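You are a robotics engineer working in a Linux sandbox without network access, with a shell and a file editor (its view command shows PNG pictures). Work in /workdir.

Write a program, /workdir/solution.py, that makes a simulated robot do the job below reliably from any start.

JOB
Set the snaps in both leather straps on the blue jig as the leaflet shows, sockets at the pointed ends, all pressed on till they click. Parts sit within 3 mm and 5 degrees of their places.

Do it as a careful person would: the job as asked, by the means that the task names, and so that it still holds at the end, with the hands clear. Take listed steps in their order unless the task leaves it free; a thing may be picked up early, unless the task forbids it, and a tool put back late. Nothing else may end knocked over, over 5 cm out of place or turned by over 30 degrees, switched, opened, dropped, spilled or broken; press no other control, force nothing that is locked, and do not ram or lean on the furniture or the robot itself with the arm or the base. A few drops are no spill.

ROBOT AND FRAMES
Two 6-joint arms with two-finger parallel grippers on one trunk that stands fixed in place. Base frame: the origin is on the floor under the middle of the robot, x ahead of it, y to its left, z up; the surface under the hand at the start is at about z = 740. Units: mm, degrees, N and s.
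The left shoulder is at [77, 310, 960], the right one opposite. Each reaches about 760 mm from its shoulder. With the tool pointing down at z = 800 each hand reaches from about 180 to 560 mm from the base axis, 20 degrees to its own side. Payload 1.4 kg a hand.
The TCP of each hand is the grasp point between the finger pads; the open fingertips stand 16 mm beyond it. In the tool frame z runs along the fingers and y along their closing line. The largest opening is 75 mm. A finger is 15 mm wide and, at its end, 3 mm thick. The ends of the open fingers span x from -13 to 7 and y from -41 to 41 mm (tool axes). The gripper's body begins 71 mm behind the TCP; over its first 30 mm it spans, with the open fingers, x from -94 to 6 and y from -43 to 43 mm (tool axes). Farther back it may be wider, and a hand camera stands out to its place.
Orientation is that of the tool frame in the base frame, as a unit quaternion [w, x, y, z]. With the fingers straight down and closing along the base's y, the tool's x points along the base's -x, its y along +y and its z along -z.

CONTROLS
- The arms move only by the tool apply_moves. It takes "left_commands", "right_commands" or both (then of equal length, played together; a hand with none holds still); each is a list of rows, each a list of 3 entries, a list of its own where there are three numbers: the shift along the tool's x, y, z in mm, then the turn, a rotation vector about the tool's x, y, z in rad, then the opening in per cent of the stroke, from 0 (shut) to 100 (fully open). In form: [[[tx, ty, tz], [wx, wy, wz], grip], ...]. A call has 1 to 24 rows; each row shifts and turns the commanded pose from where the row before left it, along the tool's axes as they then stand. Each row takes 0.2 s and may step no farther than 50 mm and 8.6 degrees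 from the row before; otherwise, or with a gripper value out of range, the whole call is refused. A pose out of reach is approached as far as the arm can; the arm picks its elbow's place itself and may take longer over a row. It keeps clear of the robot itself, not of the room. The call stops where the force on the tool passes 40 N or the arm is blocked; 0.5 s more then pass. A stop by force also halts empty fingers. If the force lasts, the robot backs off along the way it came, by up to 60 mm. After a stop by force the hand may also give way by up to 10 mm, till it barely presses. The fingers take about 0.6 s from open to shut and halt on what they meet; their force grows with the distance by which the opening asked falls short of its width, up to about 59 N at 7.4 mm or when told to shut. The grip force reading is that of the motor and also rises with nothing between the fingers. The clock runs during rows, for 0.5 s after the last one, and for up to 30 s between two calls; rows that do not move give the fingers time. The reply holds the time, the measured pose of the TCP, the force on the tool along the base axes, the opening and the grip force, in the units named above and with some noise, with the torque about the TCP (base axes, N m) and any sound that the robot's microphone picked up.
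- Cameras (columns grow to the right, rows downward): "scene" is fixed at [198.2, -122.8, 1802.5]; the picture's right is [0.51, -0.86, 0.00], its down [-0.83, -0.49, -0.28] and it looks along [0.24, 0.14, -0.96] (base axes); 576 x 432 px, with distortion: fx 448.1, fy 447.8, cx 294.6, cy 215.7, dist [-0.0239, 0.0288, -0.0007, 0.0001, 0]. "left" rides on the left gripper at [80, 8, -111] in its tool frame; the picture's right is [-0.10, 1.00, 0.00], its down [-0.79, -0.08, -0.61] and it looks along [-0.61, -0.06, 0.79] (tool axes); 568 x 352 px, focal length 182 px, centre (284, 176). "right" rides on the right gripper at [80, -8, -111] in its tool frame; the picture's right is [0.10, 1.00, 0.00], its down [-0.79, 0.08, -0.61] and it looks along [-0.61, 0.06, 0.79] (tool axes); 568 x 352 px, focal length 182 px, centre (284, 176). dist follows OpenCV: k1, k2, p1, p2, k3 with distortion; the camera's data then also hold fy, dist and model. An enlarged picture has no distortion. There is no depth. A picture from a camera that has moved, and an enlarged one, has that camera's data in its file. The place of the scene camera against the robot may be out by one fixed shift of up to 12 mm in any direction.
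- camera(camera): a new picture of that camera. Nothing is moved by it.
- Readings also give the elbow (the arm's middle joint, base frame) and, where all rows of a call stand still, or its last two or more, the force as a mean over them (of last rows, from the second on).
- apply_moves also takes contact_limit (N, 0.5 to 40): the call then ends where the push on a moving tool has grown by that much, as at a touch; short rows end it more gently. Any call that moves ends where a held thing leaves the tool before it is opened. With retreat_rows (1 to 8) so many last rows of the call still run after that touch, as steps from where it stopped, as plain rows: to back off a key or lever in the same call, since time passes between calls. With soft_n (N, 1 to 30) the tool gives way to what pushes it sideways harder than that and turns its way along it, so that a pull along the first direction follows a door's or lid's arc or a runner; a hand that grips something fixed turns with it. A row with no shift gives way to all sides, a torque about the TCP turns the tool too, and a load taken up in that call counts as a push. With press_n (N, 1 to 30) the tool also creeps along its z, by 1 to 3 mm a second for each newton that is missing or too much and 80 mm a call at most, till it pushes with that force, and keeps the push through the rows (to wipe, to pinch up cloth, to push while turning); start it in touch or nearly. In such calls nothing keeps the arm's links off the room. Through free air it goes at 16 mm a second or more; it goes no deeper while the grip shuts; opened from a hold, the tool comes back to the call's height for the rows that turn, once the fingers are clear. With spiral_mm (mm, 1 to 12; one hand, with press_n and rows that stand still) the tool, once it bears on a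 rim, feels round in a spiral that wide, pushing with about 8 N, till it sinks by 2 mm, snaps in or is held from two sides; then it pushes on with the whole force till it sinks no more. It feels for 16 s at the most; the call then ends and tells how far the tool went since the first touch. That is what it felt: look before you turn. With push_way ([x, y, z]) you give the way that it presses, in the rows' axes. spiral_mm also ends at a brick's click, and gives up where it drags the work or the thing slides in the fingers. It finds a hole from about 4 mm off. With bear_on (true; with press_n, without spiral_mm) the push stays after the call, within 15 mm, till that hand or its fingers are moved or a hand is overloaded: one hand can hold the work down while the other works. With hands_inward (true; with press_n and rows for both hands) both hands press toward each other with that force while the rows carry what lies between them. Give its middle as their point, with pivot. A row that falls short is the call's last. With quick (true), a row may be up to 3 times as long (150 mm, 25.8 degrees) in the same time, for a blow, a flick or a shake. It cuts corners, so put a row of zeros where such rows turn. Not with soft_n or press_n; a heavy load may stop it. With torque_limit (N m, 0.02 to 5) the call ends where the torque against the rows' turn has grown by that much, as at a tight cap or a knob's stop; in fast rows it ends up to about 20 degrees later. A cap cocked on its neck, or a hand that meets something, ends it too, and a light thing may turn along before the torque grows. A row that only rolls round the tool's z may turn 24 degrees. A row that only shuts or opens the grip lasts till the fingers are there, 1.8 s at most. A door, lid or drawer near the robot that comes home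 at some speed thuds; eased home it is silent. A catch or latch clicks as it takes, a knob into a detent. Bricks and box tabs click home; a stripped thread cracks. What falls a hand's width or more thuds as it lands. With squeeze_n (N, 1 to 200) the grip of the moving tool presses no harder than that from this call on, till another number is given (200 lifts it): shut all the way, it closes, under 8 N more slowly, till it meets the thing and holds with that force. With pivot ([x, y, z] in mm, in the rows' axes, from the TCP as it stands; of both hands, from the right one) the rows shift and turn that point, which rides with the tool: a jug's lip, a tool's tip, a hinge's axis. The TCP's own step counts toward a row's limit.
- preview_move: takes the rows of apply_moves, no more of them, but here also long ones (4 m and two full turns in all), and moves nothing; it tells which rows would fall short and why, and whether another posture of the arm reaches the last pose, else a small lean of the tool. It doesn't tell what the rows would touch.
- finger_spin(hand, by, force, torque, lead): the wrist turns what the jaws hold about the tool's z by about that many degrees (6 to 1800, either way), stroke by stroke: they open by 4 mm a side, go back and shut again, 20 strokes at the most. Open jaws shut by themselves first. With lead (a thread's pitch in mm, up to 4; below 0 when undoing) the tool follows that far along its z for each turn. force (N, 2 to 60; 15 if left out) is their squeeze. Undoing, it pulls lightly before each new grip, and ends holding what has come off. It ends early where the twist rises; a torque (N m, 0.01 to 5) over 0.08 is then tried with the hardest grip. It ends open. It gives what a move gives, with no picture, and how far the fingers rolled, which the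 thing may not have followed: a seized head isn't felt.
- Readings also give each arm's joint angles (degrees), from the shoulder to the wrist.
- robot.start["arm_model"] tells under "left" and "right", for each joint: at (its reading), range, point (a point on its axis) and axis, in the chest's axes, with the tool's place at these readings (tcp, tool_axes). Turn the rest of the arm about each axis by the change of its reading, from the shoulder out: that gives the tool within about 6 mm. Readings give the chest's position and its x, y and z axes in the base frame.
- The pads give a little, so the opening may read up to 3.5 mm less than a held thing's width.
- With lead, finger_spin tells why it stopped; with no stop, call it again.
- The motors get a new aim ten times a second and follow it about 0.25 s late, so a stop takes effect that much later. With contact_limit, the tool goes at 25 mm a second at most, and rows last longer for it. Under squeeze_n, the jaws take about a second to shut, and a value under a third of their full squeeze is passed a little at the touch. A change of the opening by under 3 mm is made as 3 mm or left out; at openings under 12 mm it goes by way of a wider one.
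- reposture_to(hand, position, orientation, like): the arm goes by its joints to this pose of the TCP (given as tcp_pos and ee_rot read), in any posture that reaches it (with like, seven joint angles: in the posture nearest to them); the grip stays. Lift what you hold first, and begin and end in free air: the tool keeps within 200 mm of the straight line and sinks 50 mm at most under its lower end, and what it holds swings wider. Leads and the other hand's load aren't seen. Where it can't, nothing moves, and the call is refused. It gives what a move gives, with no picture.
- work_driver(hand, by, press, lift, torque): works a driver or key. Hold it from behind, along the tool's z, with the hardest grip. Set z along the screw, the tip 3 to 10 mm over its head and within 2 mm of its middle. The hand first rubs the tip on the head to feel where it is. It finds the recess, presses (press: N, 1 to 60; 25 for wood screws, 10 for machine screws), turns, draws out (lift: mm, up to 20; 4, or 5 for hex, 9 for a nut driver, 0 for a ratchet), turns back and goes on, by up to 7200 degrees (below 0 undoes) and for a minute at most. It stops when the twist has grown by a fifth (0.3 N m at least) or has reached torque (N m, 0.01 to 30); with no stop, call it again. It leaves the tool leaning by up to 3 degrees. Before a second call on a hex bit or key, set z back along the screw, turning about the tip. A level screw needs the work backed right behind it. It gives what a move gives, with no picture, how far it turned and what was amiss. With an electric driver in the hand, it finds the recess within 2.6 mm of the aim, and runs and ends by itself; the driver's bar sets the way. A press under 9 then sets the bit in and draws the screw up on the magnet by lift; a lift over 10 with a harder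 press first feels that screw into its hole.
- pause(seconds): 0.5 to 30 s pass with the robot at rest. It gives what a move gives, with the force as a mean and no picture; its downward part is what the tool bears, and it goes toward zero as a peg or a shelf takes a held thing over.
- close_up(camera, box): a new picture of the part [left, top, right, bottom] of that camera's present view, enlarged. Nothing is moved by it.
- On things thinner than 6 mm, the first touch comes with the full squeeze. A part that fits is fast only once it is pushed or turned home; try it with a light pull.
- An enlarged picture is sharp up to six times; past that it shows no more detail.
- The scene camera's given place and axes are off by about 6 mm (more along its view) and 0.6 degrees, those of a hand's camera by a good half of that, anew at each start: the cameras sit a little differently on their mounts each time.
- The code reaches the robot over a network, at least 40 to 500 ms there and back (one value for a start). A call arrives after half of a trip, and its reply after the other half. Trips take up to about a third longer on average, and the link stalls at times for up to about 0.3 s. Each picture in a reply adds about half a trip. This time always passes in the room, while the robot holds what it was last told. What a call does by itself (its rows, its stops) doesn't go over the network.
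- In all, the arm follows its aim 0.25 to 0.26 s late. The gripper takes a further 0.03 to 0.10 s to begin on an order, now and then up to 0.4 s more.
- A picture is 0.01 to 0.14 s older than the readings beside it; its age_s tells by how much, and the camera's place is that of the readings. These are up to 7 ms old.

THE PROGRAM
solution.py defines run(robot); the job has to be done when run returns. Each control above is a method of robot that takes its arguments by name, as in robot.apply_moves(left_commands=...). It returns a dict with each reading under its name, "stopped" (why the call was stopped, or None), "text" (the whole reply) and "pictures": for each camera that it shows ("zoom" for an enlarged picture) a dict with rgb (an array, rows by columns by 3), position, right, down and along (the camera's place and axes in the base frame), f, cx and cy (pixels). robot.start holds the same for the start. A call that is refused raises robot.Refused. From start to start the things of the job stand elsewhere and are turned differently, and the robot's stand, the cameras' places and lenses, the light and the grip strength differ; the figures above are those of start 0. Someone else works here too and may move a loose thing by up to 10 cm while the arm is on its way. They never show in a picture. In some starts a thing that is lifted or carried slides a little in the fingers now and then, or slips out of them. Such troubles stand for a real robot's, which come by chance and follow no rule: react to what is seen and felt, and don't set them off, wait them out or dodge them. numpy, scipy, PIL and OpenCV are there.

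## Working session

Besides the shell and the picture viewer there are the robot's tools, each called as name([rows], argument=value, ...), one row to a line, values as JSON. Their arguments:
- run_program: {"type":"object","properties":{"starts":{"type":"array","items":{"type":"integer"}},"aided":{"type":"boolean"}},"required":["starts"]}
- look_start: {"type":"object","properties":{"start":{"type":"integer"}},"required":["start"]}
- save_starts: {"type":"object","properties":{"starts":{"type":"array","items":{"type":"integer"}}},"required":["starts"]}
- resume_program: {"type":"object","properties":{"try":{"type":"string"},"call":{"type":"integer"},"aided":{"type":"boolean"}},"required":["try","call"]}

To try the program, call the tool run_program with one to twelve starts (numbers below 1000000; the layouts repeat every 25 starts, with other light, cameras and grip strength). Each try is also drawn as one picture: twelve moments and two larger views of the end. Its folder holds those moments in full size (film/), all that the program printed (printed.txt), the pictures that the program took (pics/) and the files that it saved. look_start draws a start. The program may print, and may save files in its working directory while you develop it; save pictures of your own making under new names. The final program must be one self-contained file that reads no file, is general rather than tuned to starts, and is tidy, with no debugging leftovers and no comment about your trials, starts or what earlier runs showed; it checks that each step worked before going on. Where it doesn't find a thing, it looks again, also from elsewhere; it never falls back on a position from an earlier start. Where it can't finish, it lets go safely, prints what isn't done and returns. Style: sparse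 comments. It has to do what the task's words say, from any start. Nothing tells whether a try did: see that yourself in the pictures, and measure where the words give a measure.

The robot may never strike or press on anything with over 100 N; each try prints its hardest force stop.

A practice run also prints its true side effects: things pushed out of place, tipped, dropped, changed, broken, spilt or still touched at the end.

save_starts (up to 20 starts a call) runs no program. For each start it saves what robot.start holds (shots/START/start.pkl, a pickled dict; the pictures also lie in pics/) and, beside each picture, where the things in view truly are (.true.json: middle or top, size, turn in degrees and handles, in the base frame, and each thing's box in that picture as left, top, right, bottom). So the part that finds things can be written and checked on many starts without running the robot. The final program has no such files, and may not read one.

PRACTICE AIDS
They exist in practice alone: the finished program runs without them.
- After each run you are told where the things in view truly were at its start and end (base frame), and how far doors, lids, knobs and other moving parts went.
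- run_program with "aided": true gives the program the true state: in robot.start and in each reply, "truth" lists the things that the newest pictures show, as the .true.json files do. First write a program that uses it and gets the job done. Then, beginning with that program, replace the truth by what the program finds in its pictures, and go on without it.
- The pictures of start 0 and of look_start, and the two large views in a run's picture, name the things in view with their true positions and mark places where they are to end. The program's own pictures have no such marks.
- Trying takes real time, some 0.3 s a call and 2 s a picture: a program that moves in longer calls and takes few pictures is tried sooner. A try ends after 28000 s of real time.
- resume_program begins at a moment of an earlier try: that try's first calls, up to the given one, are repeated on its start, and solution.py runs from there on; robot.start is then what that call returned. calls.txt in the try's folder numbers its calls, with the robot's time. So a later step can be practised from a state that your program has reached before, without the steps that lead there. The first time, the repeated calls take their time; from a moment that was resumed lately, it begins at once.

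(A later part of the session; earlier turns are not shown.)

run_program(starts=[301,304,308,311,312,313,319])

```text
start 301: the program ran to its end; ended at 1331 s after 851 calls; force stops 0; side effects: none; picture: runs/044_start301/film.png
truly, at the start (base frame, mm): snap jig middle [561.0, 0.0, 751.0], turned -90.0 degrees; brass snap cap middle [544.0, 362.0, 767.0], turned -111.0 degrees; brass snap cap middle [525.0, 316.0, 767.0], turned -111.0 degrees; brass snap cap middle [507.0, 269.0, 767.0], turned -111.0 degrees; brass snap cap middle [489.0, 223.0, 767.0], turned -111.0 degrees; brown leather strap middle [676.0, -65.0, 756.0], turned -81.0 degrees; nickel snap cap middle [430.0, -219.0, 767.0], turned -66.0 degrees; nickel snap cap middle [451.0, -265.0, 767.0], turned -66.0 degrees; nickel snap cap middle [471.0, -311.0, 767.0], turned -66.0 degrees; nickel snap cap middle [492.0, -356.0, 767.0], turned -66.0 degrees; black leather strap middle [740.0, -55.0, 756.0], turned -81.0 degrees; brass snap socket middle [556.0, 250.0, 763.0], turned -111.0 degrees; brass snap socket middle [592.0, 343.0, 763.0], turned -111.0 degrees; brass snap stud middle [537.0, 204.0, 764.0], turned -111.0 degrees; brass snap stud middle [574.0, 297.0, 764.0], turned -111.0 degrees; nickel snap socket middle [519.0, -289.0, 763.0], turned -66.0 degrees
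truly, at the end (base frame, mm): snap jig middle [561.0, 0.0, 751.0], turned -90.0 degrees; brass snap cap middle [586.0, 42.0, 759.0], turned -136.0 degrees; brown leather strap middle [585.0, 9.0, 758.0], turned -90.0 degrees; nickel snap cap middle [532.0, 44.0, 759.0], turned -46.0 degrees; nickel snap cap middle [531.0, -42.0, 759.0], turned -46.0 degrees; black leather strap middle [531.0, 9.0, 758.0], turned -90.0 degrees; brass snap socket middle [585.0, 85.0, 764.0], turned -130.0 degrees; brass snap socket middle [586.0, 42.0, 764.0], turned -141.0 degrees; brass snap stud middle [585.0, -42.0, 764.0], turned -140.0 degrees; brass snap stud middle [586.0, -85.0, 764.0], turned 178.0 degrees; nickel snap socket middle [532.0, 44.0, 764.0], turned -32.0 degrees; nickel snap socket middle [531.0, 85.0, 764.0], turned -37.0 degrees; nickel snap stud middle [532.0, -85.0, 764.0], turned -39.0 degrees; nickel snap stud middle [531.0, -42.0, 764.0], turned -42.0 degrees; nickel parts board middle [485.0, -276.0, 752.0], turned -66.0 degrees; brass parts board middle [540.0, 283.0, 752.0], turned -111.0 degrees
ALL DONE

start 304: the program ran to its end; ended at 979 s after 703 calls; force stops 0; side effects: none; picture: runs/044_start304/film.png
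truly, at the start (base frame, mm): snap jig middle [425.0, 28.0, 751.0], turned 11.0 degrees; brass snap cap middle [423.0, 439.0, 767.0], turned -80.0 degrees; brass snap cap middle [431.0, 390.0, 767.0], turned -80.0 degrees; brass snap cap middle [440.0, 340.0, 767.0], turned -80.0 degrees; brass snap cap middle [448.0, 291.0, 767.0], turned -80.0 degrees; brown leather strap middle [622.0, 92.0, 756.0], turned -93.0 degrees; nickel snap cap middle [562.0, -168.0, 767.0], turned -79.0 degrees; nickel snap cap middle [572.0, -217.0, 767.0], turned -79.0 degrees; nickel snap cap middle [581.0, -266.0, 767.0], turned -79.0 degrees; nickel snap cap middle [591.0, -315.0, 767.0], turned -79.0 degrees; black leather strap middle [686.0, 88.0, 756.0], turned -93.0 degrees; brass snap socket middle [491.0, 349.0, 763.0], turned -80.0 degrees; brass snap socket middle [474.0, 448.0, 763.0], turned -80.0 degrees; brass snap stud middle [499.0, 300.0, 764.0], turned -80.0 degrees; brass snap stud middle [482.0, 398.0, 764.0], turned -80.0 degrees; nickel snap socket middle [632.0, -256.0, 763.0], turned -79.0 degrees
truly, at the end (base frame, mm): snap jig middle [425.0, 28.0, 751.0], turned 11.0 degrees; brass snap cap middle [379.0, 43.0, 759.0], turned -127.0 degrees; brown leather strap middle [412.0, 50.0, 758.0], turned 11.0 degrees; nickel snap cap middle [389.0, -9.0, 759.0], turned -50.0 degrees; nickel snap cap middle [473.0, 6.0, 759.0], turned -52.0 degrees; nickel snap cap middle [515.0, 15.0, 759.0], turned -43.0 degrees; black leather strap middle [422.0, -3.0, 758.0], turned 11.0 degrees; brass snap socket middle [338.0, 35.0, 764.0], turned -131.0 degrees; brass snap socket middle [379.0, 43.0, 764.0], turned -140.0 degrees; brass snap stud middle [463.0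, 60.0, 764.0], turned -110.0 degrees; brass snap stud middle [505.0, 67.0, 764.0], turned -122.0 degrees; nickel snap socket middle [389.0, -9.0, 764.0], turned -41.0 degrees; nickel snap socket middle [347.0, -17.0, 764.0], turned -49.0 degrees; nickel snap stud middle [515.0, 15.0, 764.0], turned -35.0 degrees; nickel snap stud middle [473.0, 6.0, 764.0], turned -51.0 degrees; brass parts board middle [461.0, 369.0, 752.0], turned -80.0 degrees
ALL DONE

start 308: the program ran to its end; ended at 1109 s after 795 calls; force stops 0; side effects: none; picture: runs/044_start308/film.png
truly, at the start (base frame, mm): snap jig middle [446.0, -71.0, 751.0], turned -6.0 degrees; brass snap cap middle [408.0, 293.0, 767.0], turned -87.0 degrees; brass snap cap middle [411.0, 243.0, 767.0], turned -87.0 degrees; brass snap cap middle [413.0, 193.0, 767.0], turned -87.0 degrees; brass snap cap middle [415.0, 143.0, 767.0], turned -87.0 degrees; brown leather strap middle [626.0, 4.0, 756.0], turned -90.0 degrees; nickel snap cap middle [476.0, -197.0, 767.0], turned -101.0 degrees; nickel snap cap middle [467.0, -246.0, 767.0], turned -101.0 degrees; nickel snap cap middle [457.0, -295.0, 767.0], turned -101.0 degrees; nickel snap cap middle [447.0, -344.0, 767.0], turned -101.0 degrees; black leather strap middle [690.0, 4.0, 756.0], turned -90.0 degrees; brass snap socket middle [465.0, 196.0, 763.0], turned -87.0 degrees; brass snap socket middle [460.0, 296.0, 763.0], turned -87.0 degrees; brass snap stud middle [467.0, 146.0, 764.0], turned -87.0 degrees; brass snap stud middle [463.0, 246.0, 764.0], turned -87.0 degrees; nickel snap socket middle [508.0, -306.0, 763.0], turned -101.0 degrees
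truly, at the end (base frame, mm): snap jig middle [446.0, -71.0, 751.0], turned -6.0 degrees; brass snap cap middle [534.0, -56.0, 759.0], turned -123.0 degrees; brass snap cap middle [406.0, -43.0, 759.0], turned -113.0 degrees; brown leather strap middle [440.0, -46.0, 758.0], turned -6.0 degrees; nickel snap cap middle [400.0, -97.0, 759.0], turned -83.0 degrees; nickel snap cap middle [487.0, -105.0, 759.0], turned -83.0 degrees; nickel snap cap middle [529.0, -109.0, 759.0], turned -83.0 degrees; black leather strap middle [434.0, -100.0, 758.0], turned -6.0 degrees; brass snap socket middle [364.0, -38.0, 764.0], turned -114.0 degrees; brass snap socket middle [406.0, -43.0, 764.0], turned -131.0 degrees; brass snap stud middle [492.0, -52.0, 764.0], turned -107.0 degrees; brass snap stud middle [534.0, -56.0, 764.0], turned -116.0 degrees; nickel snap socket middle [400.0, -97.0, 764.0], turned -70.0 degrees; nickel snap socket middle [359.0, -92.0, 764.0], turned -78.0 degrees; nickel snap stud middle [529.0, -109.0, 764.0], turned -72.0 degrees; nickel snap stud middle [487.0, -105.0, 764.0], turned -80.0 degrees
ALL DONE

start 311: the program ran to its end; ended at 1268 s after 703 calls; force stops 0; side effects: none; picture: runs/044_start311/film.png
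truly, at the start (base frame, mm): snap jig middle [477.0, -14.0, 751.0], turned 104.0 degrees; brass snap cap middle [427.0, 357.0, 767.0], turned -69.0 degrees; brass snap cap middle [445.0, 310.0, 767.0], turned -69.0 degrees; brass snap cap middle [462.0, 264.0, 767.0], turned -69.0 degrees; brass snap cap middle [480.0, 217.0, 767.0], turned -69.0 degrees; brown leather strap middle [612.0, -13.0, 756.0], turned -88.0 degrees; nickel snap cap middle [517.0, -259.0, 767.0], turned -69.0 degrees; nickel snap cap middle [535.0, -306.0, 767.0], turned -69.0 degrees; nickel snap cap middle [552.0, -353.0, 767.0], turned -69.0 degrees; nickel snap cap middle [570.0, -400.0, 767.0], turned -69.0 degrees; black leather strap middle [676.0, -11.0, 756.0], turned -88.0 degrees; brass snap socket middle [511.0, 282.0, 763.0], turned -69.0 degrees; brass snap socket middle [476.0, 376.0, 763.0], turned -69.0 degrees; brass snap stud middle [529.0, 235.0, 764.0], turned -69.0 degrees; brass snap stud middle [493.0, 329.0, 764.0], turned -69.0 degrees; nickel snap socket middle [601.0, -335.0, 763.0], turned -69.0 degrees
truly, at the end (base frame, mm): snap jig middle [477.0, -14.0, 751.0], turned 104.0 degrees; brass snap cap middle [433.0, 62.0, 759.0], turned -121.0 degrees; brown leather strap middle [456.0, -29.0, 758.0], turned 104.0 degrees; nickel snap cap middle [496.0, 36.0, 759.0], turned -32.0 degrees; nickel snap cap middle [486.0, 77.0, 759.0], turned -31.0 degrees; black leather strap middle [509.0, -14.0, 758.0], turned 104.0 degrees; brass snap socket middle [475.0, -102.0, 764.0], turned -112.0 degrees; brass snap socket middle [465.0, -62.0, 764.0], turned -106.0 degrees; brass snap stud middle [443.0, 22.0, 764.0], turned -104.0 degrees; brass snap stud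 middle [433.0, 62.0, 764.0], turned -97.0 degrees; nickel snap socket middle [517.0, -48.0, 764.0], turned -38.0 degrees; nickel snap socket middle [527.0, -88.0, 764.0], turned -43.0 degrees; nickel snap stud middle [486.0, 77.0, 764.0], turned -25.0 degrees; nickel snap stud middle [496.0, 36.0, 764.0], turned -32.0 degrees; brass parts board middle [478.0, 296.0, 752.0], turned -70.0 degrees; nickel parts board middle [567.0, -320.0, 752.0], turned -69.0 degrees
ALL DONE

start 312: the program ran to its end; ended at 1503 s after 871 calls; force stops 0; side effects: none; picture: runs/044_start312/film.png
truly, at the start (base frame, mm): snap jig middle [481.0, -153.0, 751.0], turned 87.0 degrees; brass snap cap middle [439.0, 236.0, 767.0], turned -64.0 degrees; brass snap cap middle [461.0, 191.0, 767.0], turned -64.0 degrees; brass snap cap middle [484.0, 146.0, 767.0], turned -64.0 degrees; brass snap cap middle [506.0, 101.0, 767.0], turned -64.0 degrees; brown leather strap middle [597.0, -178.0, 756.0], turned -98.0 degrees; nickel snap cap middle [425.0, -380.0, 767.0], turned -68.0 degrees; nickel snap cap middle [444.0, -427.0, 767.0], turned -68.0 degrees; nickel snap cap middle [463.0, -473.0, 767.0], turned -68.0 degrees; nickel snap cap middle [481.0, -519.0, 767.0], turned -68.0 degrees; black leather strap middle [661.0, -187.0, 756.0], turned -98.0 degrees; brass snap socket middle [530.0, 169.0, 763.0], turned -64.0 degrees; brass snap socket middle [486.0, 259.0, 763.0], turned -64.0 degrees; brass snap stud middle [552.0, 125.0, 764.0], turned -64.0 degrees; brass snap stud middle [508.0, 214.0, 764.0], turned -64.0 degrees; nickel snap socket middle [511.0, -454.0, 763.0], turned -68.0 degrees
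truly, at the end (base frame, mm): snap jig middle [481.0, -153.0, 751.0], turned 87.0 degrees; brown leather strap middle [456.0, -161.0, 758.0], turned 86.0 degrees; nickel snap cap middle [514.0, -112.0, 759.0], turned -20.0 degrees; nickel snap cap middle [516.0, -70.0, 759.0], turned -22.0 degrees; black leather strap middle [511.0, -164.0, 758.0], turned 87.0 degrees; brass snap socket middle [452.0, -236.0, 764.0], turned -124.0 degrees; brass snap socket middle [454.0, -194.0, 764.0], turned -116.0 degrees; brass snap stud middle [460.0, -109.0, 764.0], turned -90.0 degrees; brass snap stud middle [463.0, -67.0, 764.0], turned -98.0 degrees; nickel snap socket middle [509.0, -198.0, 764.0], turned -37.0 degrees; nickel snap socket middle [506.0, -240.0, 764.0], turned -57.0 degrees; nickel snap stud middle [516.0, -70.0, 764.0], turned -17.0 degrees; nickel snap stud middle [514.0, -112.0, 764.0], turned -32.0 degrees; nickel parts board middle [477.0, -439.0, 752.0], turned -68.0 degrees; brass parts board middle [495.0, 180.0, 752.0], turned -64.0 degrees; strap rest middle [628.0, -186.0, 747.0], turned -98.0 degrees
ALL DONE

start 313: the program ran to its end; ended at 1245 s after 791 calls; force stops 0; side effects: none; picture: runs/044_start313/film.png
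truly, at the start (base frame, mm): snap jig middle [437.0, -40.0, 751.0], turned -128.0 degrees; brass snap cap middle [485.0, 337.0, 767.0], turned -87.0 degrees; brass snap cap middle [488.0, 287.0, 767.0], turned -87.0 degrees; brass snap cap middle [490.0, 237.0, 767.0], turned -87.0 degrees; brass snap cap middle [492.0, 187.0, 767.0], turned -87.0 degrees; brown leather strap middle [613.0, -45.0, 756.0], turned -88.0 degrees; nickel snap cap middle [594.0, -257.0, 767.0], turned -94.0 degrees; nickel snap cap middle [590.0, -307.0, 767.0], turned -94.0 degrees; nickel snap cap middle [586.0, -357.0, 767.0], turned -94.0 degrees; nickel snap cap middle [582.0, -407.0, 767.0], turned -94.0 degrees; black leather strap middle [677.0, -43.0, 756.0], turned -88.0 degrees; brass snap socket middle [542.0, 239.0, 763.0], turned -87.0 degrees; brass snap socket middle [537.0, 339.0, 763.0], turned -87.0 degrees; brass snap stud middle [544.0, 189.0, 764.0], turned -87.0 degrees; brass snap stud middle [539.0, 289.0, 764.0], turned -87.0 degrees; nickel snap socket middle [638.0, -361.0, 763.0], turned -94.0 degrees
truly, at the end (base frame, mm): snap jig middle [437.0, -40.0, 751.0], turned -128.0 degrees; brass snap cap middle [483.0, -21.0, 759.0], turned -115.0 degrees; brown leather strap middle [462.0, -48.0, 758.0], turned -128.0 degrees; nickel snap cap middle [441.0, 12.0, 759.0], turned -54.0 degrees; nickel snap cap middle [388.0, -55.0, 759.0], turned -54.0 degrees; nickel snap cap middle [362.0, -88.0, 759.0], turned -56.0 degrees; black leather strap middle [420.0, -14.0, 758.0], turned -128.0 degrees; brass snap socket middle [510.0, 12.0, 764.0], turned -104.0 degrees; brass snap socket middle [483.0, -21.0, 764.0], turned -127.0 degrees; brass snap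 stud middle [430.0, -88.0, 764.0], turned -115.0 degrees; brass snap stud middle [404.0, -123.0, 764.0], turned -135.0 degrees; nickel snap socket middle [441.0, 12.0, 764.0], turned -46.0 degrees; nickel snap socket middle [467.0, 45.0, 764.0], turned -60.0 degrees; nickel snap stud middle [362.0, -88.0, 764.0], turned -44.0 degrees; nickel snap stud middle [388.0, -55.0, 764.0], turned -55.0 degrees; brass parts board middle [514.0, 263.0, 752.0], turned -87.0 degrees
ALL DONE

start 319: the program ran to its end; ended at 1162 s after 771 calls; force stops 0; side effects: none; picture: runs/044_start319/film.png
truly, at the start (base frame, mm): snap jig middle [484.0, -131.0, 751.0], turned 47.0 degrees; brass snap cap middle [615.0, 222.0, 767.0], turned -121.0 degrees; brass snap cap middle [589.0, 179.0, 767.0], turned -121.0 degrees; brass snap cap middle [563.0, 136.0, 767.0], turned -121.0 degrees; brass snap cap middle [538.0, 93.0, 767.0], turned -121.0 degrees; brown leather strap middle [679.0, -117.0, 756.0], turned -91.0 degrees; nickel snap cap middle [448.0, -362.0, 767.0], turned -59.0 degrees; nickel snap cap middle [474.0, -404.0, 767.0], turned -59.0 degrees; nickel snap cap middle [499.0, -447.0, 767.0], turned -59.0 degrees; nickel snap cap middle [525.0, -490.0, 767.0], turned -59.0 degrees; black leather strap middle [743.0, -119.0, 756.0], turned -91.0 degrees; brass snap socket middle [608.0, 109.0, 763.0], turned -121.0 degrees; brass snap socket middle [659.0, 195.0, 763.0], turned -121.0 degrees; brass snap stud middle [583.0, 67.0, 764.0], turned -121.0 degrees; brass snap stud middle [634.0, 152.0, 764.0], turned -121.0 degrees; nickel snap socket middle [544.0, -420.0, 763.0], turned -59.0 degrees
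truly, at the end (base frame, mm): snap jig middle [484.0, -131.0, 751.0], turned 47.0 degrees; brown leather strap middle [460.0, -121.0, 758.0], turned 47.0 degrees; nickel snap cap middle [448.0, -214.0, 759.0], turned -39.0 degrees; nickel snap cap middle [477.0, -184.0, 759.0], turned -30.0 degrees; nickel snap cap middle [535.0, -120.0, 759.0], turned -30.0 degrees; black leather strap middle [500.0, -158.0, 758.0], turned 47.0 degrees; brass snap socket middle [408.0, -177.0, 764.0], turned -165.0 degrees; brass snap socket middle [437.0, -147.0, 764.0], turned -161.0 degrees; brass snap stud middle [495.0, -82.0, 764.0], turned -140.0 degrees; brass snap stud middle [525.0, -52.0, 764.0], turned -150.0 degrees; nickel snap socket middle [477.0, -184.0, 764.0], turned -29.0 degrees; nickel snap socket middle [448.0, -214.0, 764.0], turned -52.0 degrees; nickel snap stud middle [564.0, -89.0, 764.0], turned -14.0 degrees; nickel snap stud middle [535.0, -120.0, 764.0], turned -32.0 degrees; nickel parts board middle [509.0, -412.0, 752.0], turned -59.0 degrees; brass parts board middle [598.0, 143.0, 752.0], turned -121.0 degrees
ALL DONE
```

```bash
cd /workdir && ls && cat final.sh && grep -c "" src/*.py && grep SETB runs/044_*/log.txt | head -40
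```

```text
__pycache__
dbg
dev
final.sh
log.txt
mk.sh
mont.py
pics
runs
shots
solution.py
src
start0
tmp
#!/bin/sh
cd /workdir; cat src/*.py | grep -v "^ *print('" > solution.py; python3 -m py_compile solution.py && python3 -m pyflakes solution.py 2>/dev/null; grep -n "print" solution.py; wc -l solution.py
src/a_geometry.py:190
src/b_vision.py:236
src/c_things.py:165
src/d_belief.py:87
src/e_arm.py:234
src/f_scene.py:254
src/g_job.py:134
src/h_parts.py:323
src/i_straps.py:227
src/j_run.py:46
runs/044_start301/log.txt:[147] SETBACK the brass cap has turned in the fingers
runs/044_start313/log.txt:[407] SETBACK the black strap is not where it was
runs/044_start313/log.txt:[417] SETBACK the left hand does not reach its place
```

```bash
cd /workdir && ./final.sh && sed -n 1,430p solution.py
```

```text
1864:        print(f'Stopped, as {trouble}. Not set:', ', '.join(names))
1865 solution.py
"""Sets the snaps in two leather straps on the blue jig, guided by the hand cameras."""
import re
from collections import namedtuple
from functools import cached_property
from itertools import islice, product

import cv2
import numpy as np
from numpy.linalg import norm
from scipy.linalg import block_diag
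from scipy.optimize import least_squares
from scipy.spatial.transform import Rotation

UP = np.array([0., 0., 1.])


class Trouble(Exception):
    """The job cannot go on."""


class Setback(Trouble):
    """A step has not worked and may be tried again."""


# ---------------------------------------------------------------- geometry

def vec(*v):
    return np.array(v, float)


def unit(v):
    return np.asarray(v, float) / (norm(v, axis=-1, keepdims=True) + 1e-12)


def spin(w):
    return cv2.Rodrigues(np.asarray(w, float))[0]


def unspin(R):
    return Rotation.from_matrix(R).as_rotvec()


def about(axis, deg):
    c, s = np.cos(np.radians(deg)), np.sin(np.radians(deg))
    i, j = (axis + 1) % 3, (axis + 2) % 3
    R = np.eye(3)
    R[i, i], R[i, j], R[j, i], R[j, j] = c, -s, s, c
    return R


def wrap(deg):
    return (deg + 180) % 360 - 180


def bearing(v):
    return np.degrees(np.arctan2(v[1], v[0]))


def heading(deg):
    return about(2, deg)[:, 0]


def tipped(R):
    return np.degrees(np.arccos(np.clip(R[2, 2], -1, 1)))


def ranked(plans):
    return [plan for _, plan in sorted(plans, key=lambda plan: -plan[0])]


def cross_matrix(v):
    return np.array([[0, -v[2], v[1]], [v[2], 0, -v[0]], [-v[1], v[0], 0]])


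def carried(lever):
    """Turns a twist about one point into the twist about a point that lies lever away."""
    return np.block([[np.eye(3), -cross_matrix(lever)], [np.zeros((3, 3)), np.eye(3)]])


def attitude(toward, lean, cant=0.):
    """Fingers down, leaning toward a bearing; cant tips their closing line."""
    return about(2, toward) @ about(0, cant) @ about(1, -lean) @ np.diag([-1., 1., -1.])


class Pose:
    def __init__(self, p=(0, 0, 0), R=np.eye(3)):
        self.p, self.R = np.array(p, float), R

    def __call__(self, X):
        return np.asarray(X, float) @ self.R.T + self.p

    def __mul__(self, other):
        return Pose(self(other.p), self.R @ other.R)

    def __add__(self, shift):
        return Pose(self.p + shift, self.R)

    @property
    def inv(self):
        return Pose(-self.p @ self.R, self.R.T)

    @property
    def yaw(self):
        return bearing(self.R[:, 0])

    def nudged(self, twist):
        return Pose(self.p + twist[:3], spin(twist[3:]) @ self.R)

    def turned(self, axis, deg, pivot):
        turn = spin(axis * np.radians(deg))
        return Pose(pivot + turn @ (self.p - pivot), turn @ self.R)

    def twist_to(self, other):
        return np.r_[other.p - self.p, unspin(other.R @ self.R.T)]


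def flat(p, yaw):
    return Pose(p, about(2, yaw))


class Linkage:
    """One arm's kinematics. Joints: yaw, shoulder, elbow, pitch, swing, roll, in degrees."""
    SKEW = 13.8
    MOTORS = [0, 1, 3, 4, 5, 6]
    # The front upper edge (x, z) of the robot's body, and balls on the hand that the robot keeps clear of it.
    BODY = vec(143, 857)
    BALLS = vec([0, 0, 16, 40], [0, 0, -30, 52], [-44, 45, -80, 48], [-44, -45, -80, 48], [-94, 0, -75, 60],
                [100, 0, -115, 32], [-44, 0, -166, 46])

    def __init__(self, model, chest):
        point, axis = np.array(model['point']) + chest, np.array(model['axis'])
        self.base = vec(*point[0][:2], point[1][2])
        self.offset = norm((point[1] - point[0])[:2])
        wrist = point[5] + axis[5] * ((point[6] - point[5]) @ axis[5])
        self.upper, self.fore = norm(point[3] - point[1]), norm(point[4] - point[3])
        self.link = norm(wrist - point[4])
        self.wrist = np.array(model['tool_axes']) @ (wrist - model['tcp'] - chest)
        q = self.joints(Pose(model['tcp'] + chest, np.transpose(model['tool_axes'])))
        self.signs = np.sign([a @ b for a, (_, b) in zip(axis[self.MOTORS], self.chain(q)[1])])
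        self.zero = q - self.signs * np.array(model['at'])[self.MOTORS]
        self.shunned = []

    def angles(self, readings):
        return self.zero + self.signs * np.array(readings)[self.MOTORS]

    def chain(self, q):
        R, p, joints = about(2, q[0]), self.base, [(self.base, UP)]
        p = p + R[:, 0] * self.offset
        for angle, length in zip(q[1:4], (self.upper, self.fore, self.link)):
            joints.append((p, R[:, 1]))
            R = R @ about(1, angle)
            p = p + R[:, 2] * length
        joints.append((p, -R[:, 0]))
        R = R @ about(0, -q[4])
        joints.append((p, R[:, 2]))
        R = R @ about(2, q[5])
        return Pose(p - R @ self.wrist, R), joints

    def pose(self, q):
        return self.chain(q)[0]

    def jacobian(self, q):
        tool, joints = self.chain(q)
        return np.array([np.r_[cross_matrix(a) @ (tool.p - p), a] for p, a in joints]).T

    def solve(self, tool):
        """The joints for a pose, and how much farther the arm could stretch."""
        w = tool(self.wrist) - self.base
        out = unit([w[0], w[1], 0])
        side, z = vec(-out[1], out[0], 0), tool.R[:, 2]
        d = unit(z - side * (z @ side))
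        k = w - d * self.link - out * self.offset
        r, h = k @ out, k[2]
        span = np.hypot(r, h)
        bend = np.arccos(np.clip((span ** 2 - self.upper ** 2 - self.fore ** 2) / (2 * self.upper * self.fore), -1, 1))
        shoulder = np.arctan2(r, h) - np.arctan2(self.fore * np.sin(bend), self.upper + self.fore * np.cos(bend))
        pitch = np.arctan2(d @ out, d[2]) % (2 * np.pi) - shoulder - bend
        x = cross_matrix(side) @ d
        roll = np.arctan2(tool.R[:, 0] @ cross_matrix(z) @ x, tool.R[:, 0] @ x)
        return np.degrees([np.arctan2(w[1], w[0]), shoulder, bend, pitch, np.arcsin(z @ side), roll]), self.upper + self.fore - 2.5 - span

    def joints(self, tool):
        return self.solve(tool)[0]

    def room(self, tool):
        """Least distance from a limit or from a posture that was not reached, in mm or in degrees; negative when out of reach."""
        q, stretch = self.solve(tool)
        gap = norm(np.maximum(tool(self.BALLS[:, :3])[:, ::2] - self.BODY, 0), axis=1) - self.BALLS[:, 3]
        limits = 155 - q[2], 85 - abs(q[3] - self.SKEW), 85 - abs(q[4]), 116 - abs(q[5])
        return min(stretch, gap.min() - 8, *limits, *(norm(q - posture) - 5 for posture in self.shunned))


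# ---------------------------------------------------------------- pictures

class Picture:
    def __init__(self, shot, pose, screens):
        self.rgb = cv2.GaussianBlur(shot['rgb'].astype(np.float32), (0, 0), .7)
        self.f, self.centre, self.pose = shot['f'], vec(shot['cx'], shot['cy']) - .5, pose
        self.free = np.zeros(self.rgb.shape[:2], np.uint8)
        self.free[3:-3, 3:-3] = 1
        self.free = self.without(screens)

    def pixel(self, X):
        d = self.pose.inv(X)
        return self.centre + self.f * d[..., :2] / np.maximum(d[..., 2:], 5.)

    def ray(self, uv):
        return self.pose.R @ vec(*(uv - self.centre) / self.f, 1)

    def on_level(self, uv, z):
        ray = self.ray(uv)
        return self.pose.p + ray * (z - self.pose.p[2]) / ray[2]

    @cached_property
    def slant(self):
        """Direction of the edges at each pixel, as a doubled angle; faint ones count less."""
        gv, gu = np.gradient(np.log(self.rgb + 25), axis=(0, 1))
        power = cv2.dilate(np.sum(gu ** 2 + gv ** 2, 2), np.ones((3, 3))) + .003
        return np.dstack([np.sum(gu ** 2 - gv ** 2, 2), np.sum(2 * gu * gv, 2)]) / power[..., None]

    def scale(self, X):
        return self.f / max(self.pose.inv(X)[2], 5.)

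    def without(self, screens):
        """Mask of what is left in view behind convex bodies, each given by its corners."""
        free = self.free.copy()
        for corners in screens:
            depth = self.pose.inv(corners)[:, 2] - 10
            ahead = depth > 0
            cuts = [a + (b - a) * s / (s - t) for a, s in zip(corners[ahead], depth[ahead]) for b, t in zip(corners[~ahead], depth[~ahead])]
            if ahead.any():
                outline = cv2.convexHull(np.round(self.pixel(np.vstack([corners[ahead], *cuts]))).astype(np.int32))
                cv2.fillConvexPoly(free, outline, 0)
                cv2.polylines(free, [outline], True, 0, 3)
        return free

    def project(self, pose, edges):
        """Those of a thing's edges that show from here: points, pixels, outward directions in the picture, looks."""
        X, face = pose(edges[:, :3]), edges[:, 13]
        uv = self.pixel(X)
        along, out, down = (self.pixel(X + way @ pose.R.T) - uv for way in (.2 * edges[:, 3:6], .2 * edges[:, 6:9], -np.outer(face, UP)))
        across = unit(along[:, ::-1] * [-1, 1])
        across *= np.sign(np.sum(across * out, 1))[:, None]
        width = np.sum(down * across, 1) * np.sign(face)
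        shows = (edges[:, 14] < width) & (width <= edges[:, 15])
        return X[shows], uv[shows], across[shows], edges[shows, 9:13]


def sample(image, uv, how=cv2.INTER_LINEAR):
    grid = uv.reshape(len(uv), -1, 2).astype(np.float32)
    return cv2.remap(image, grid, None, how).reshape(uv.shape[:-1] + image.shape[2:])


def edge_rows(X, along, out, step=(0, 0, 0), thread=False, face=0., over=-np.inf, under=np.inf):
    """Points of an edge or a thread, with direction, outward normal and the step in colour across it.

    An upright face may reach down from the edge (or up, if negative); the edge counts while that face looks over and under so many pixels wide.
    """
    return np.column_stack([np.broadcast_to(c, (len(X), n)) for c, n in
                            ((X, 3), (along, 3), (out, 3), (step, 3), (thread, 1), (face, 1), (over, 1), (under, 1))])


def moved(edges, pose):
    return np.c_[pose(edges[:, :3]), edges[:, 3:6] @ pose.R.T, edges[:, 6:9] @ pose.R.T, edges[:, 9:]]


def circle(centre, radius, count=32, **options):
    out = np.array([heading(a) for a in (np.arange(count) + .5) * 360 / count])
    return edge_rows(centre + radius * out, np.cross(UP, out), out, **options)


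def segment(a, b, **options):
    count = int(norm(b - a) / 4) + 1
    X = a + np.outer((np.arange(count) + .5) / count, b - a)
    return edge_rows(X, unit(b - a), np.cross(unit(b - a), UP), **options)


def polygon(outline, z, **options):
    return np.vstack([segment(vec(*a, z), vec(*b, z), **options) for a, b in zip(outline, np.roll(outline, -1, 0))])


def rectangle(x0, x1, y0, y1):
    return np.array([[x0, y0], [x1, y0], [x1, y1], [x0, y1]], float)


def solid(outline, low, high):
    return np.array([[*p, z] for p in outline for z in (low, high)])


def peaks(profile):
    """For the inner samples of each row: whether it is a peak, and where between the samples that lies."""
    before, here, after = profile[:, :-2], profile[:, 1:-1], profile[:, 2:]
    return (here >= after) & (here > before), np.clip((before - after) / (2 * (before - 2 * here + after) - 1e-9), -1, 1)


def nearest_edges(picture, uv, across, looks, reach):
    """How far across each expected edge the picture shows one, and how clearly: told by colour, placed by brightness."""
    k = np.arange(-reach - 2.5, reach + 2.6, .5)
    line = uv[:, None] + k[:, None] * across[:, None]
    colour = sum(sample(picture.rgb, line + j * across[:, None, ::-1] * [-1, 1]) for j in (-1, 0, 1)) / 3
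    level, step, thread = np.log(colour + 25), looks[:, :3], looks[:, 3:] > 0
    change = np.where(thread[..., None], level[:, 3:-3] - (level[:, :-6] + level[:, 6:]) / 2, level[:, 4:-2] - level[:, 2:-4])
    slope = np.where(step.any(1)[:, None], np.einsum('ijk,ik->ij', change, step), norm(change, axis=2) / 1.7)
    rows, k, strength = np.arange(len(uv)), k[4:-4], slope[:, 1:-1]
    merit = peaks(slope)[0] * (np.minimum(strength, .07) + .1 * strength) * np.exp(-.5 * (k / reach) ** 2)
    best = merit.argmax(1)
    clear = np.clip(strength[rows, best] / .045, 0, 1) * (merit[rows, best] > 0)
    rise = colour[:, 4:-2] ** 1.5 - colour[:, 2:-4] ** 1.5
    light, sense = rise @ [.45, .9, .15], np.sign(step.sum(1))[:, None]
    sharp = np.where(thread, slope, np.where(sense, sense * light, np.hypot(light, rise[..., 0] - rise[..., 2])))
    peak, finer = peaks(sharp)
    near = peak * sharp[:, 1:-1] * np.maximum(1 - ((k - k[best, None]) / 2) ** 2, 0)
    best = near.argmax(1)
    return k[best] + .5 * finer[rows, best], clear * (near[rows, best] > 0)


# Share is the part of the edges that agree among those that fix the least certain direction; bulk is that among all.
Fit = namedtuple('Fit', 'pose doubt share bulk')


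def fit_edges(picture, edges, expected, doubt, screens=(), start=None, slack=0.):
    """The pose that lays a thing's edges on the picture's."""
    free, prior, pose = picture.without(screens), np.linalg.inv(doubt), start or expected
    grain = max(1., (picture.f / 180) ** .5)
    reach = None
    for _ in range(12):
        X, uv, across, looks = picture.project(pose, edges)
        local = picture.pose.inv(X)
        keep = (sample(free, uv, cv2.INTER_NEAREST) > 0) & (local[:, 2] > 40)
        if keep.sum() < 15:
            return Fit(expected, doubt, 0., 0.)
        X, uv, across, looks, local = X[keep], uv[keep], across[keep], looks[keep], local[keep]
        m = np.c_[across, -np.sum(across * local[:, :2], 1) / local[:, 2]] * picture.f / local[:, 2:] @ picture.pose.R.T
        J = np.c_[m, np.cross(X - pose.p, m)]
        if reach is None:
            spread = slack * picture.scale(pose.p) or 2.5 * np.sqrt(np.sum(J @ doubt * J, 1).mean())
            reach = np.clip(spread, 3 * grain, 12 * grain)
        gap, clear = nearest_edges(picture, uv, across, looks, reach)
        back, shift, weight = pose.twist_to(expected), np.zeros(6), 4 / grain ** 2 / (1 + len(X) / 60)
        for width in (reach, reach / 2, reach / 4):
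            w = weight * clear / (1 + ((gap - J @ shift) / width) ** 2)
            known = J.T * w @ J + prior
            shift = np.linalg.solve(known, J.T @ (w * gap) + prior @ back)
        pose, moved = pose.nudged(shift), abs(J @ shift).mean()
        if reach <= 2 * grain and moved < .1:
            break
        reach = max(2 * grain, reach * (.85 if moved > reach / 6 else .55))
    agree = (abs(gap - J @ shift) < .8 * grain) & (clear > .4)
    ways = unit(np.c_[J[:, :2], (J[:, 5] - np.cross(X.mean(0) - pose.p, m)[:, 2]) / 60])
    share = np.linalg.eigvals(np.linalg.solve(ways.T @ ways + np.eye(3), ways[agree].T @ ways[agree] + np.eye(3) / 2)).real.min()
    return Fit(pose, np.linalg.inv(known), share, agree.mean())


def match_shape(picture, edges, pose, reach, free=None):
    """Where in the picture, within reach mm, a small thing's edges fit best, and how well."""
    free = picture.free if free is None else free
    _, uv, across, _ = picture.project(pose, edges)
    keep = sample(free if reach < 10 else picture.free, uv, cv2.INTER_NEAREST) > 0
    if keep.sum() < max(25, len(uv) / 4):
        return picture.pixel(pose.p), 0.
    uv, across = uv[keep], across[keep]
    span = int(reach * picture.scale(pose.p)) + 2
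    low = np.floor(uv.min(0)).astype(int) - 2
    size = np.ceil(uv.max(0)).astype(int) + 3 - low
    window = np.stack(np.meshgrid(*(np.arange(a - span, a + n + span) for a, n in zip(low, size))), -1)
    slant = sample(picture.slant, window, cv2.INTER_NEAREST) * sample(free, window, cv2.INTER_NEAREST)[..., None]
    pattern, corner = np.zeros((size[1], size[0], 2), np.float32), np.floor(uv).astype(int)
    for d in ((0, 0), (0, 1), (1, 0), (1, 1)):
        share = np.prod(1 - abs(corner + d - uv), 1)[:, None]
        np.add.at(pattern, tuple((corner + d - low).T[::-1]),
                  share * np.c_[across[:, 0] ** 2 - across[:, 1] ** 2, 2 * across.prod(1)])
    score = cv2.matchTemplate(slant.astype(np.float32), pattern, cv2.TM_CCORR) / len(uv)
    score = cv2.GaussianBlur(score, (0, 0), .6)
    v, u = np.add(np.unravel_index(score[1:-1, 1:-1].argmax(), np.subtract(score.shape, 2)), 1)
    finer = [np.clip((a - c) / (2 * (a - 2 * b + c) - 1e-9), -1, 1) for a, b, c in (score[v, u - 1:u + 2], score[v - 1:v + 2, u])]
    return picture.pixel(pose.p) + [u - span, v - span] + finer, score[v, u]


def colour_classes(rgb, seen):
    """Masks of the job's colours in a view from above, with the table taken as grey."""
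    level = np.log(rgb + 8)
    tint = level[..., ::2] - level[..., 1:2]
    dull = seen & (norm(tint, axis=2) < .17)
    r, b = np.moveaxis(tint - (np.median(tint[dull], 0) if dull.any() else 0), 2, 0)
    light = np.where(seen, level.mean(2), 0)
    neutral, tan = np.hypot(r, b) < .16, r > .13 - .56 * b
    dark = cv2.morphologyEx(light, cv2.MORPH_CLOSE, np.ones((17, 17))) - light > .33
    classes = dict(blue=(b - r > .37) & (b > .13), red=(r > .2) & (b > -.13), wood=(b < -.22) & ~tan,
                   brown=tan & (b < -.15) & (r > .25), black=neutral & dark, table=neutral & ~dark)
    return {name: (mask & seen).astype(np.float32) for name, mask in classes.items()}


def sweep(picture, shape, level, around, radius, screens=()):
    """Places of a flat thing's colours within radius of a point, best first."""
    cell, half = 3, 52
    ticks = np.arange(-radius // cell - half, radius // cell + half + 1) * cell
    grid = np.dstack([*np.meshgrid(around[0] + ticks, around[1] + ticks), np.full((len(ticks),) * 2, level)])
    uv = picture.pixel(grid)
    seen = (sample(picture.without(screens), uv, cv2.INTER_NEAREST) > 0) & (picture.pose.inv(grid)[..., 2] > 40)
    classes = colour_classes(sample(picture.rgb, uv), seen)
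    scores, yaws = [], range(0, 360, 6)
    for yaw in yaws:
        score = 0
        for name, outline, inside, beside in shape.paint:
            body = np.zeros((2 * half + 1,) * 2, np.float32)
            cv2.fillPoly(body, [np.round(outline @ about(2, yaw)[:2, :2].T / cell + half).astype(np.int32)], 1)
            pattern = inside * body + beside * (cv2.dilate(body, np.ones((9, 9))) - body)
            score = score + cv2.matchTemplate(classes[name], pattern, cv2.TM_CCORR)
        scores.append(score * cell ** 2 / cv2.contourArea(shape.outline.astype(np.float32)))
    places = grid[half:-half, half:-half]
    best, turn = np.max(scores, 0) * (places[..., 0] < shape.farthest), np.argmax(scores, 0)
    while best.max() > .2:
        at = np.unravel_index(best.argmax(), best.shape)
        yield flat(places[at], yaws[turn[at]])
        best[norm(places - places[at], axis=2) < 110] = 0


def dark_tip(picture, X):
    """Middle of the topmost 7 square mm of the dark finger that ends near X."""
    scale = picture.scale(X)
    low = np.maximum(picture.pixel(X) - 10 * scale, 0).astype(int)
    patch = picture.rgb[low[1]:low[1] + int(24 * scale), low[0]:low[0] + int(20 * scale)].mean(2).astype(np.uint8)
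    dark = cv2.threshold(patch, 0, 1, cv2.THRESH_BINARY_INV | cv2.THRESH_OTSU)[1]
    labels = cv2.connectedComponents(dark)[1]
    v, u = np.nonzero(labels == np.bincount(labels.ravel(), dark.ravel()).argmax())
    return low + np.c_[u, v][:int(7 * scale ** 2)].mean(0)


# ---------------------------------------------------------------- the things of the job
```

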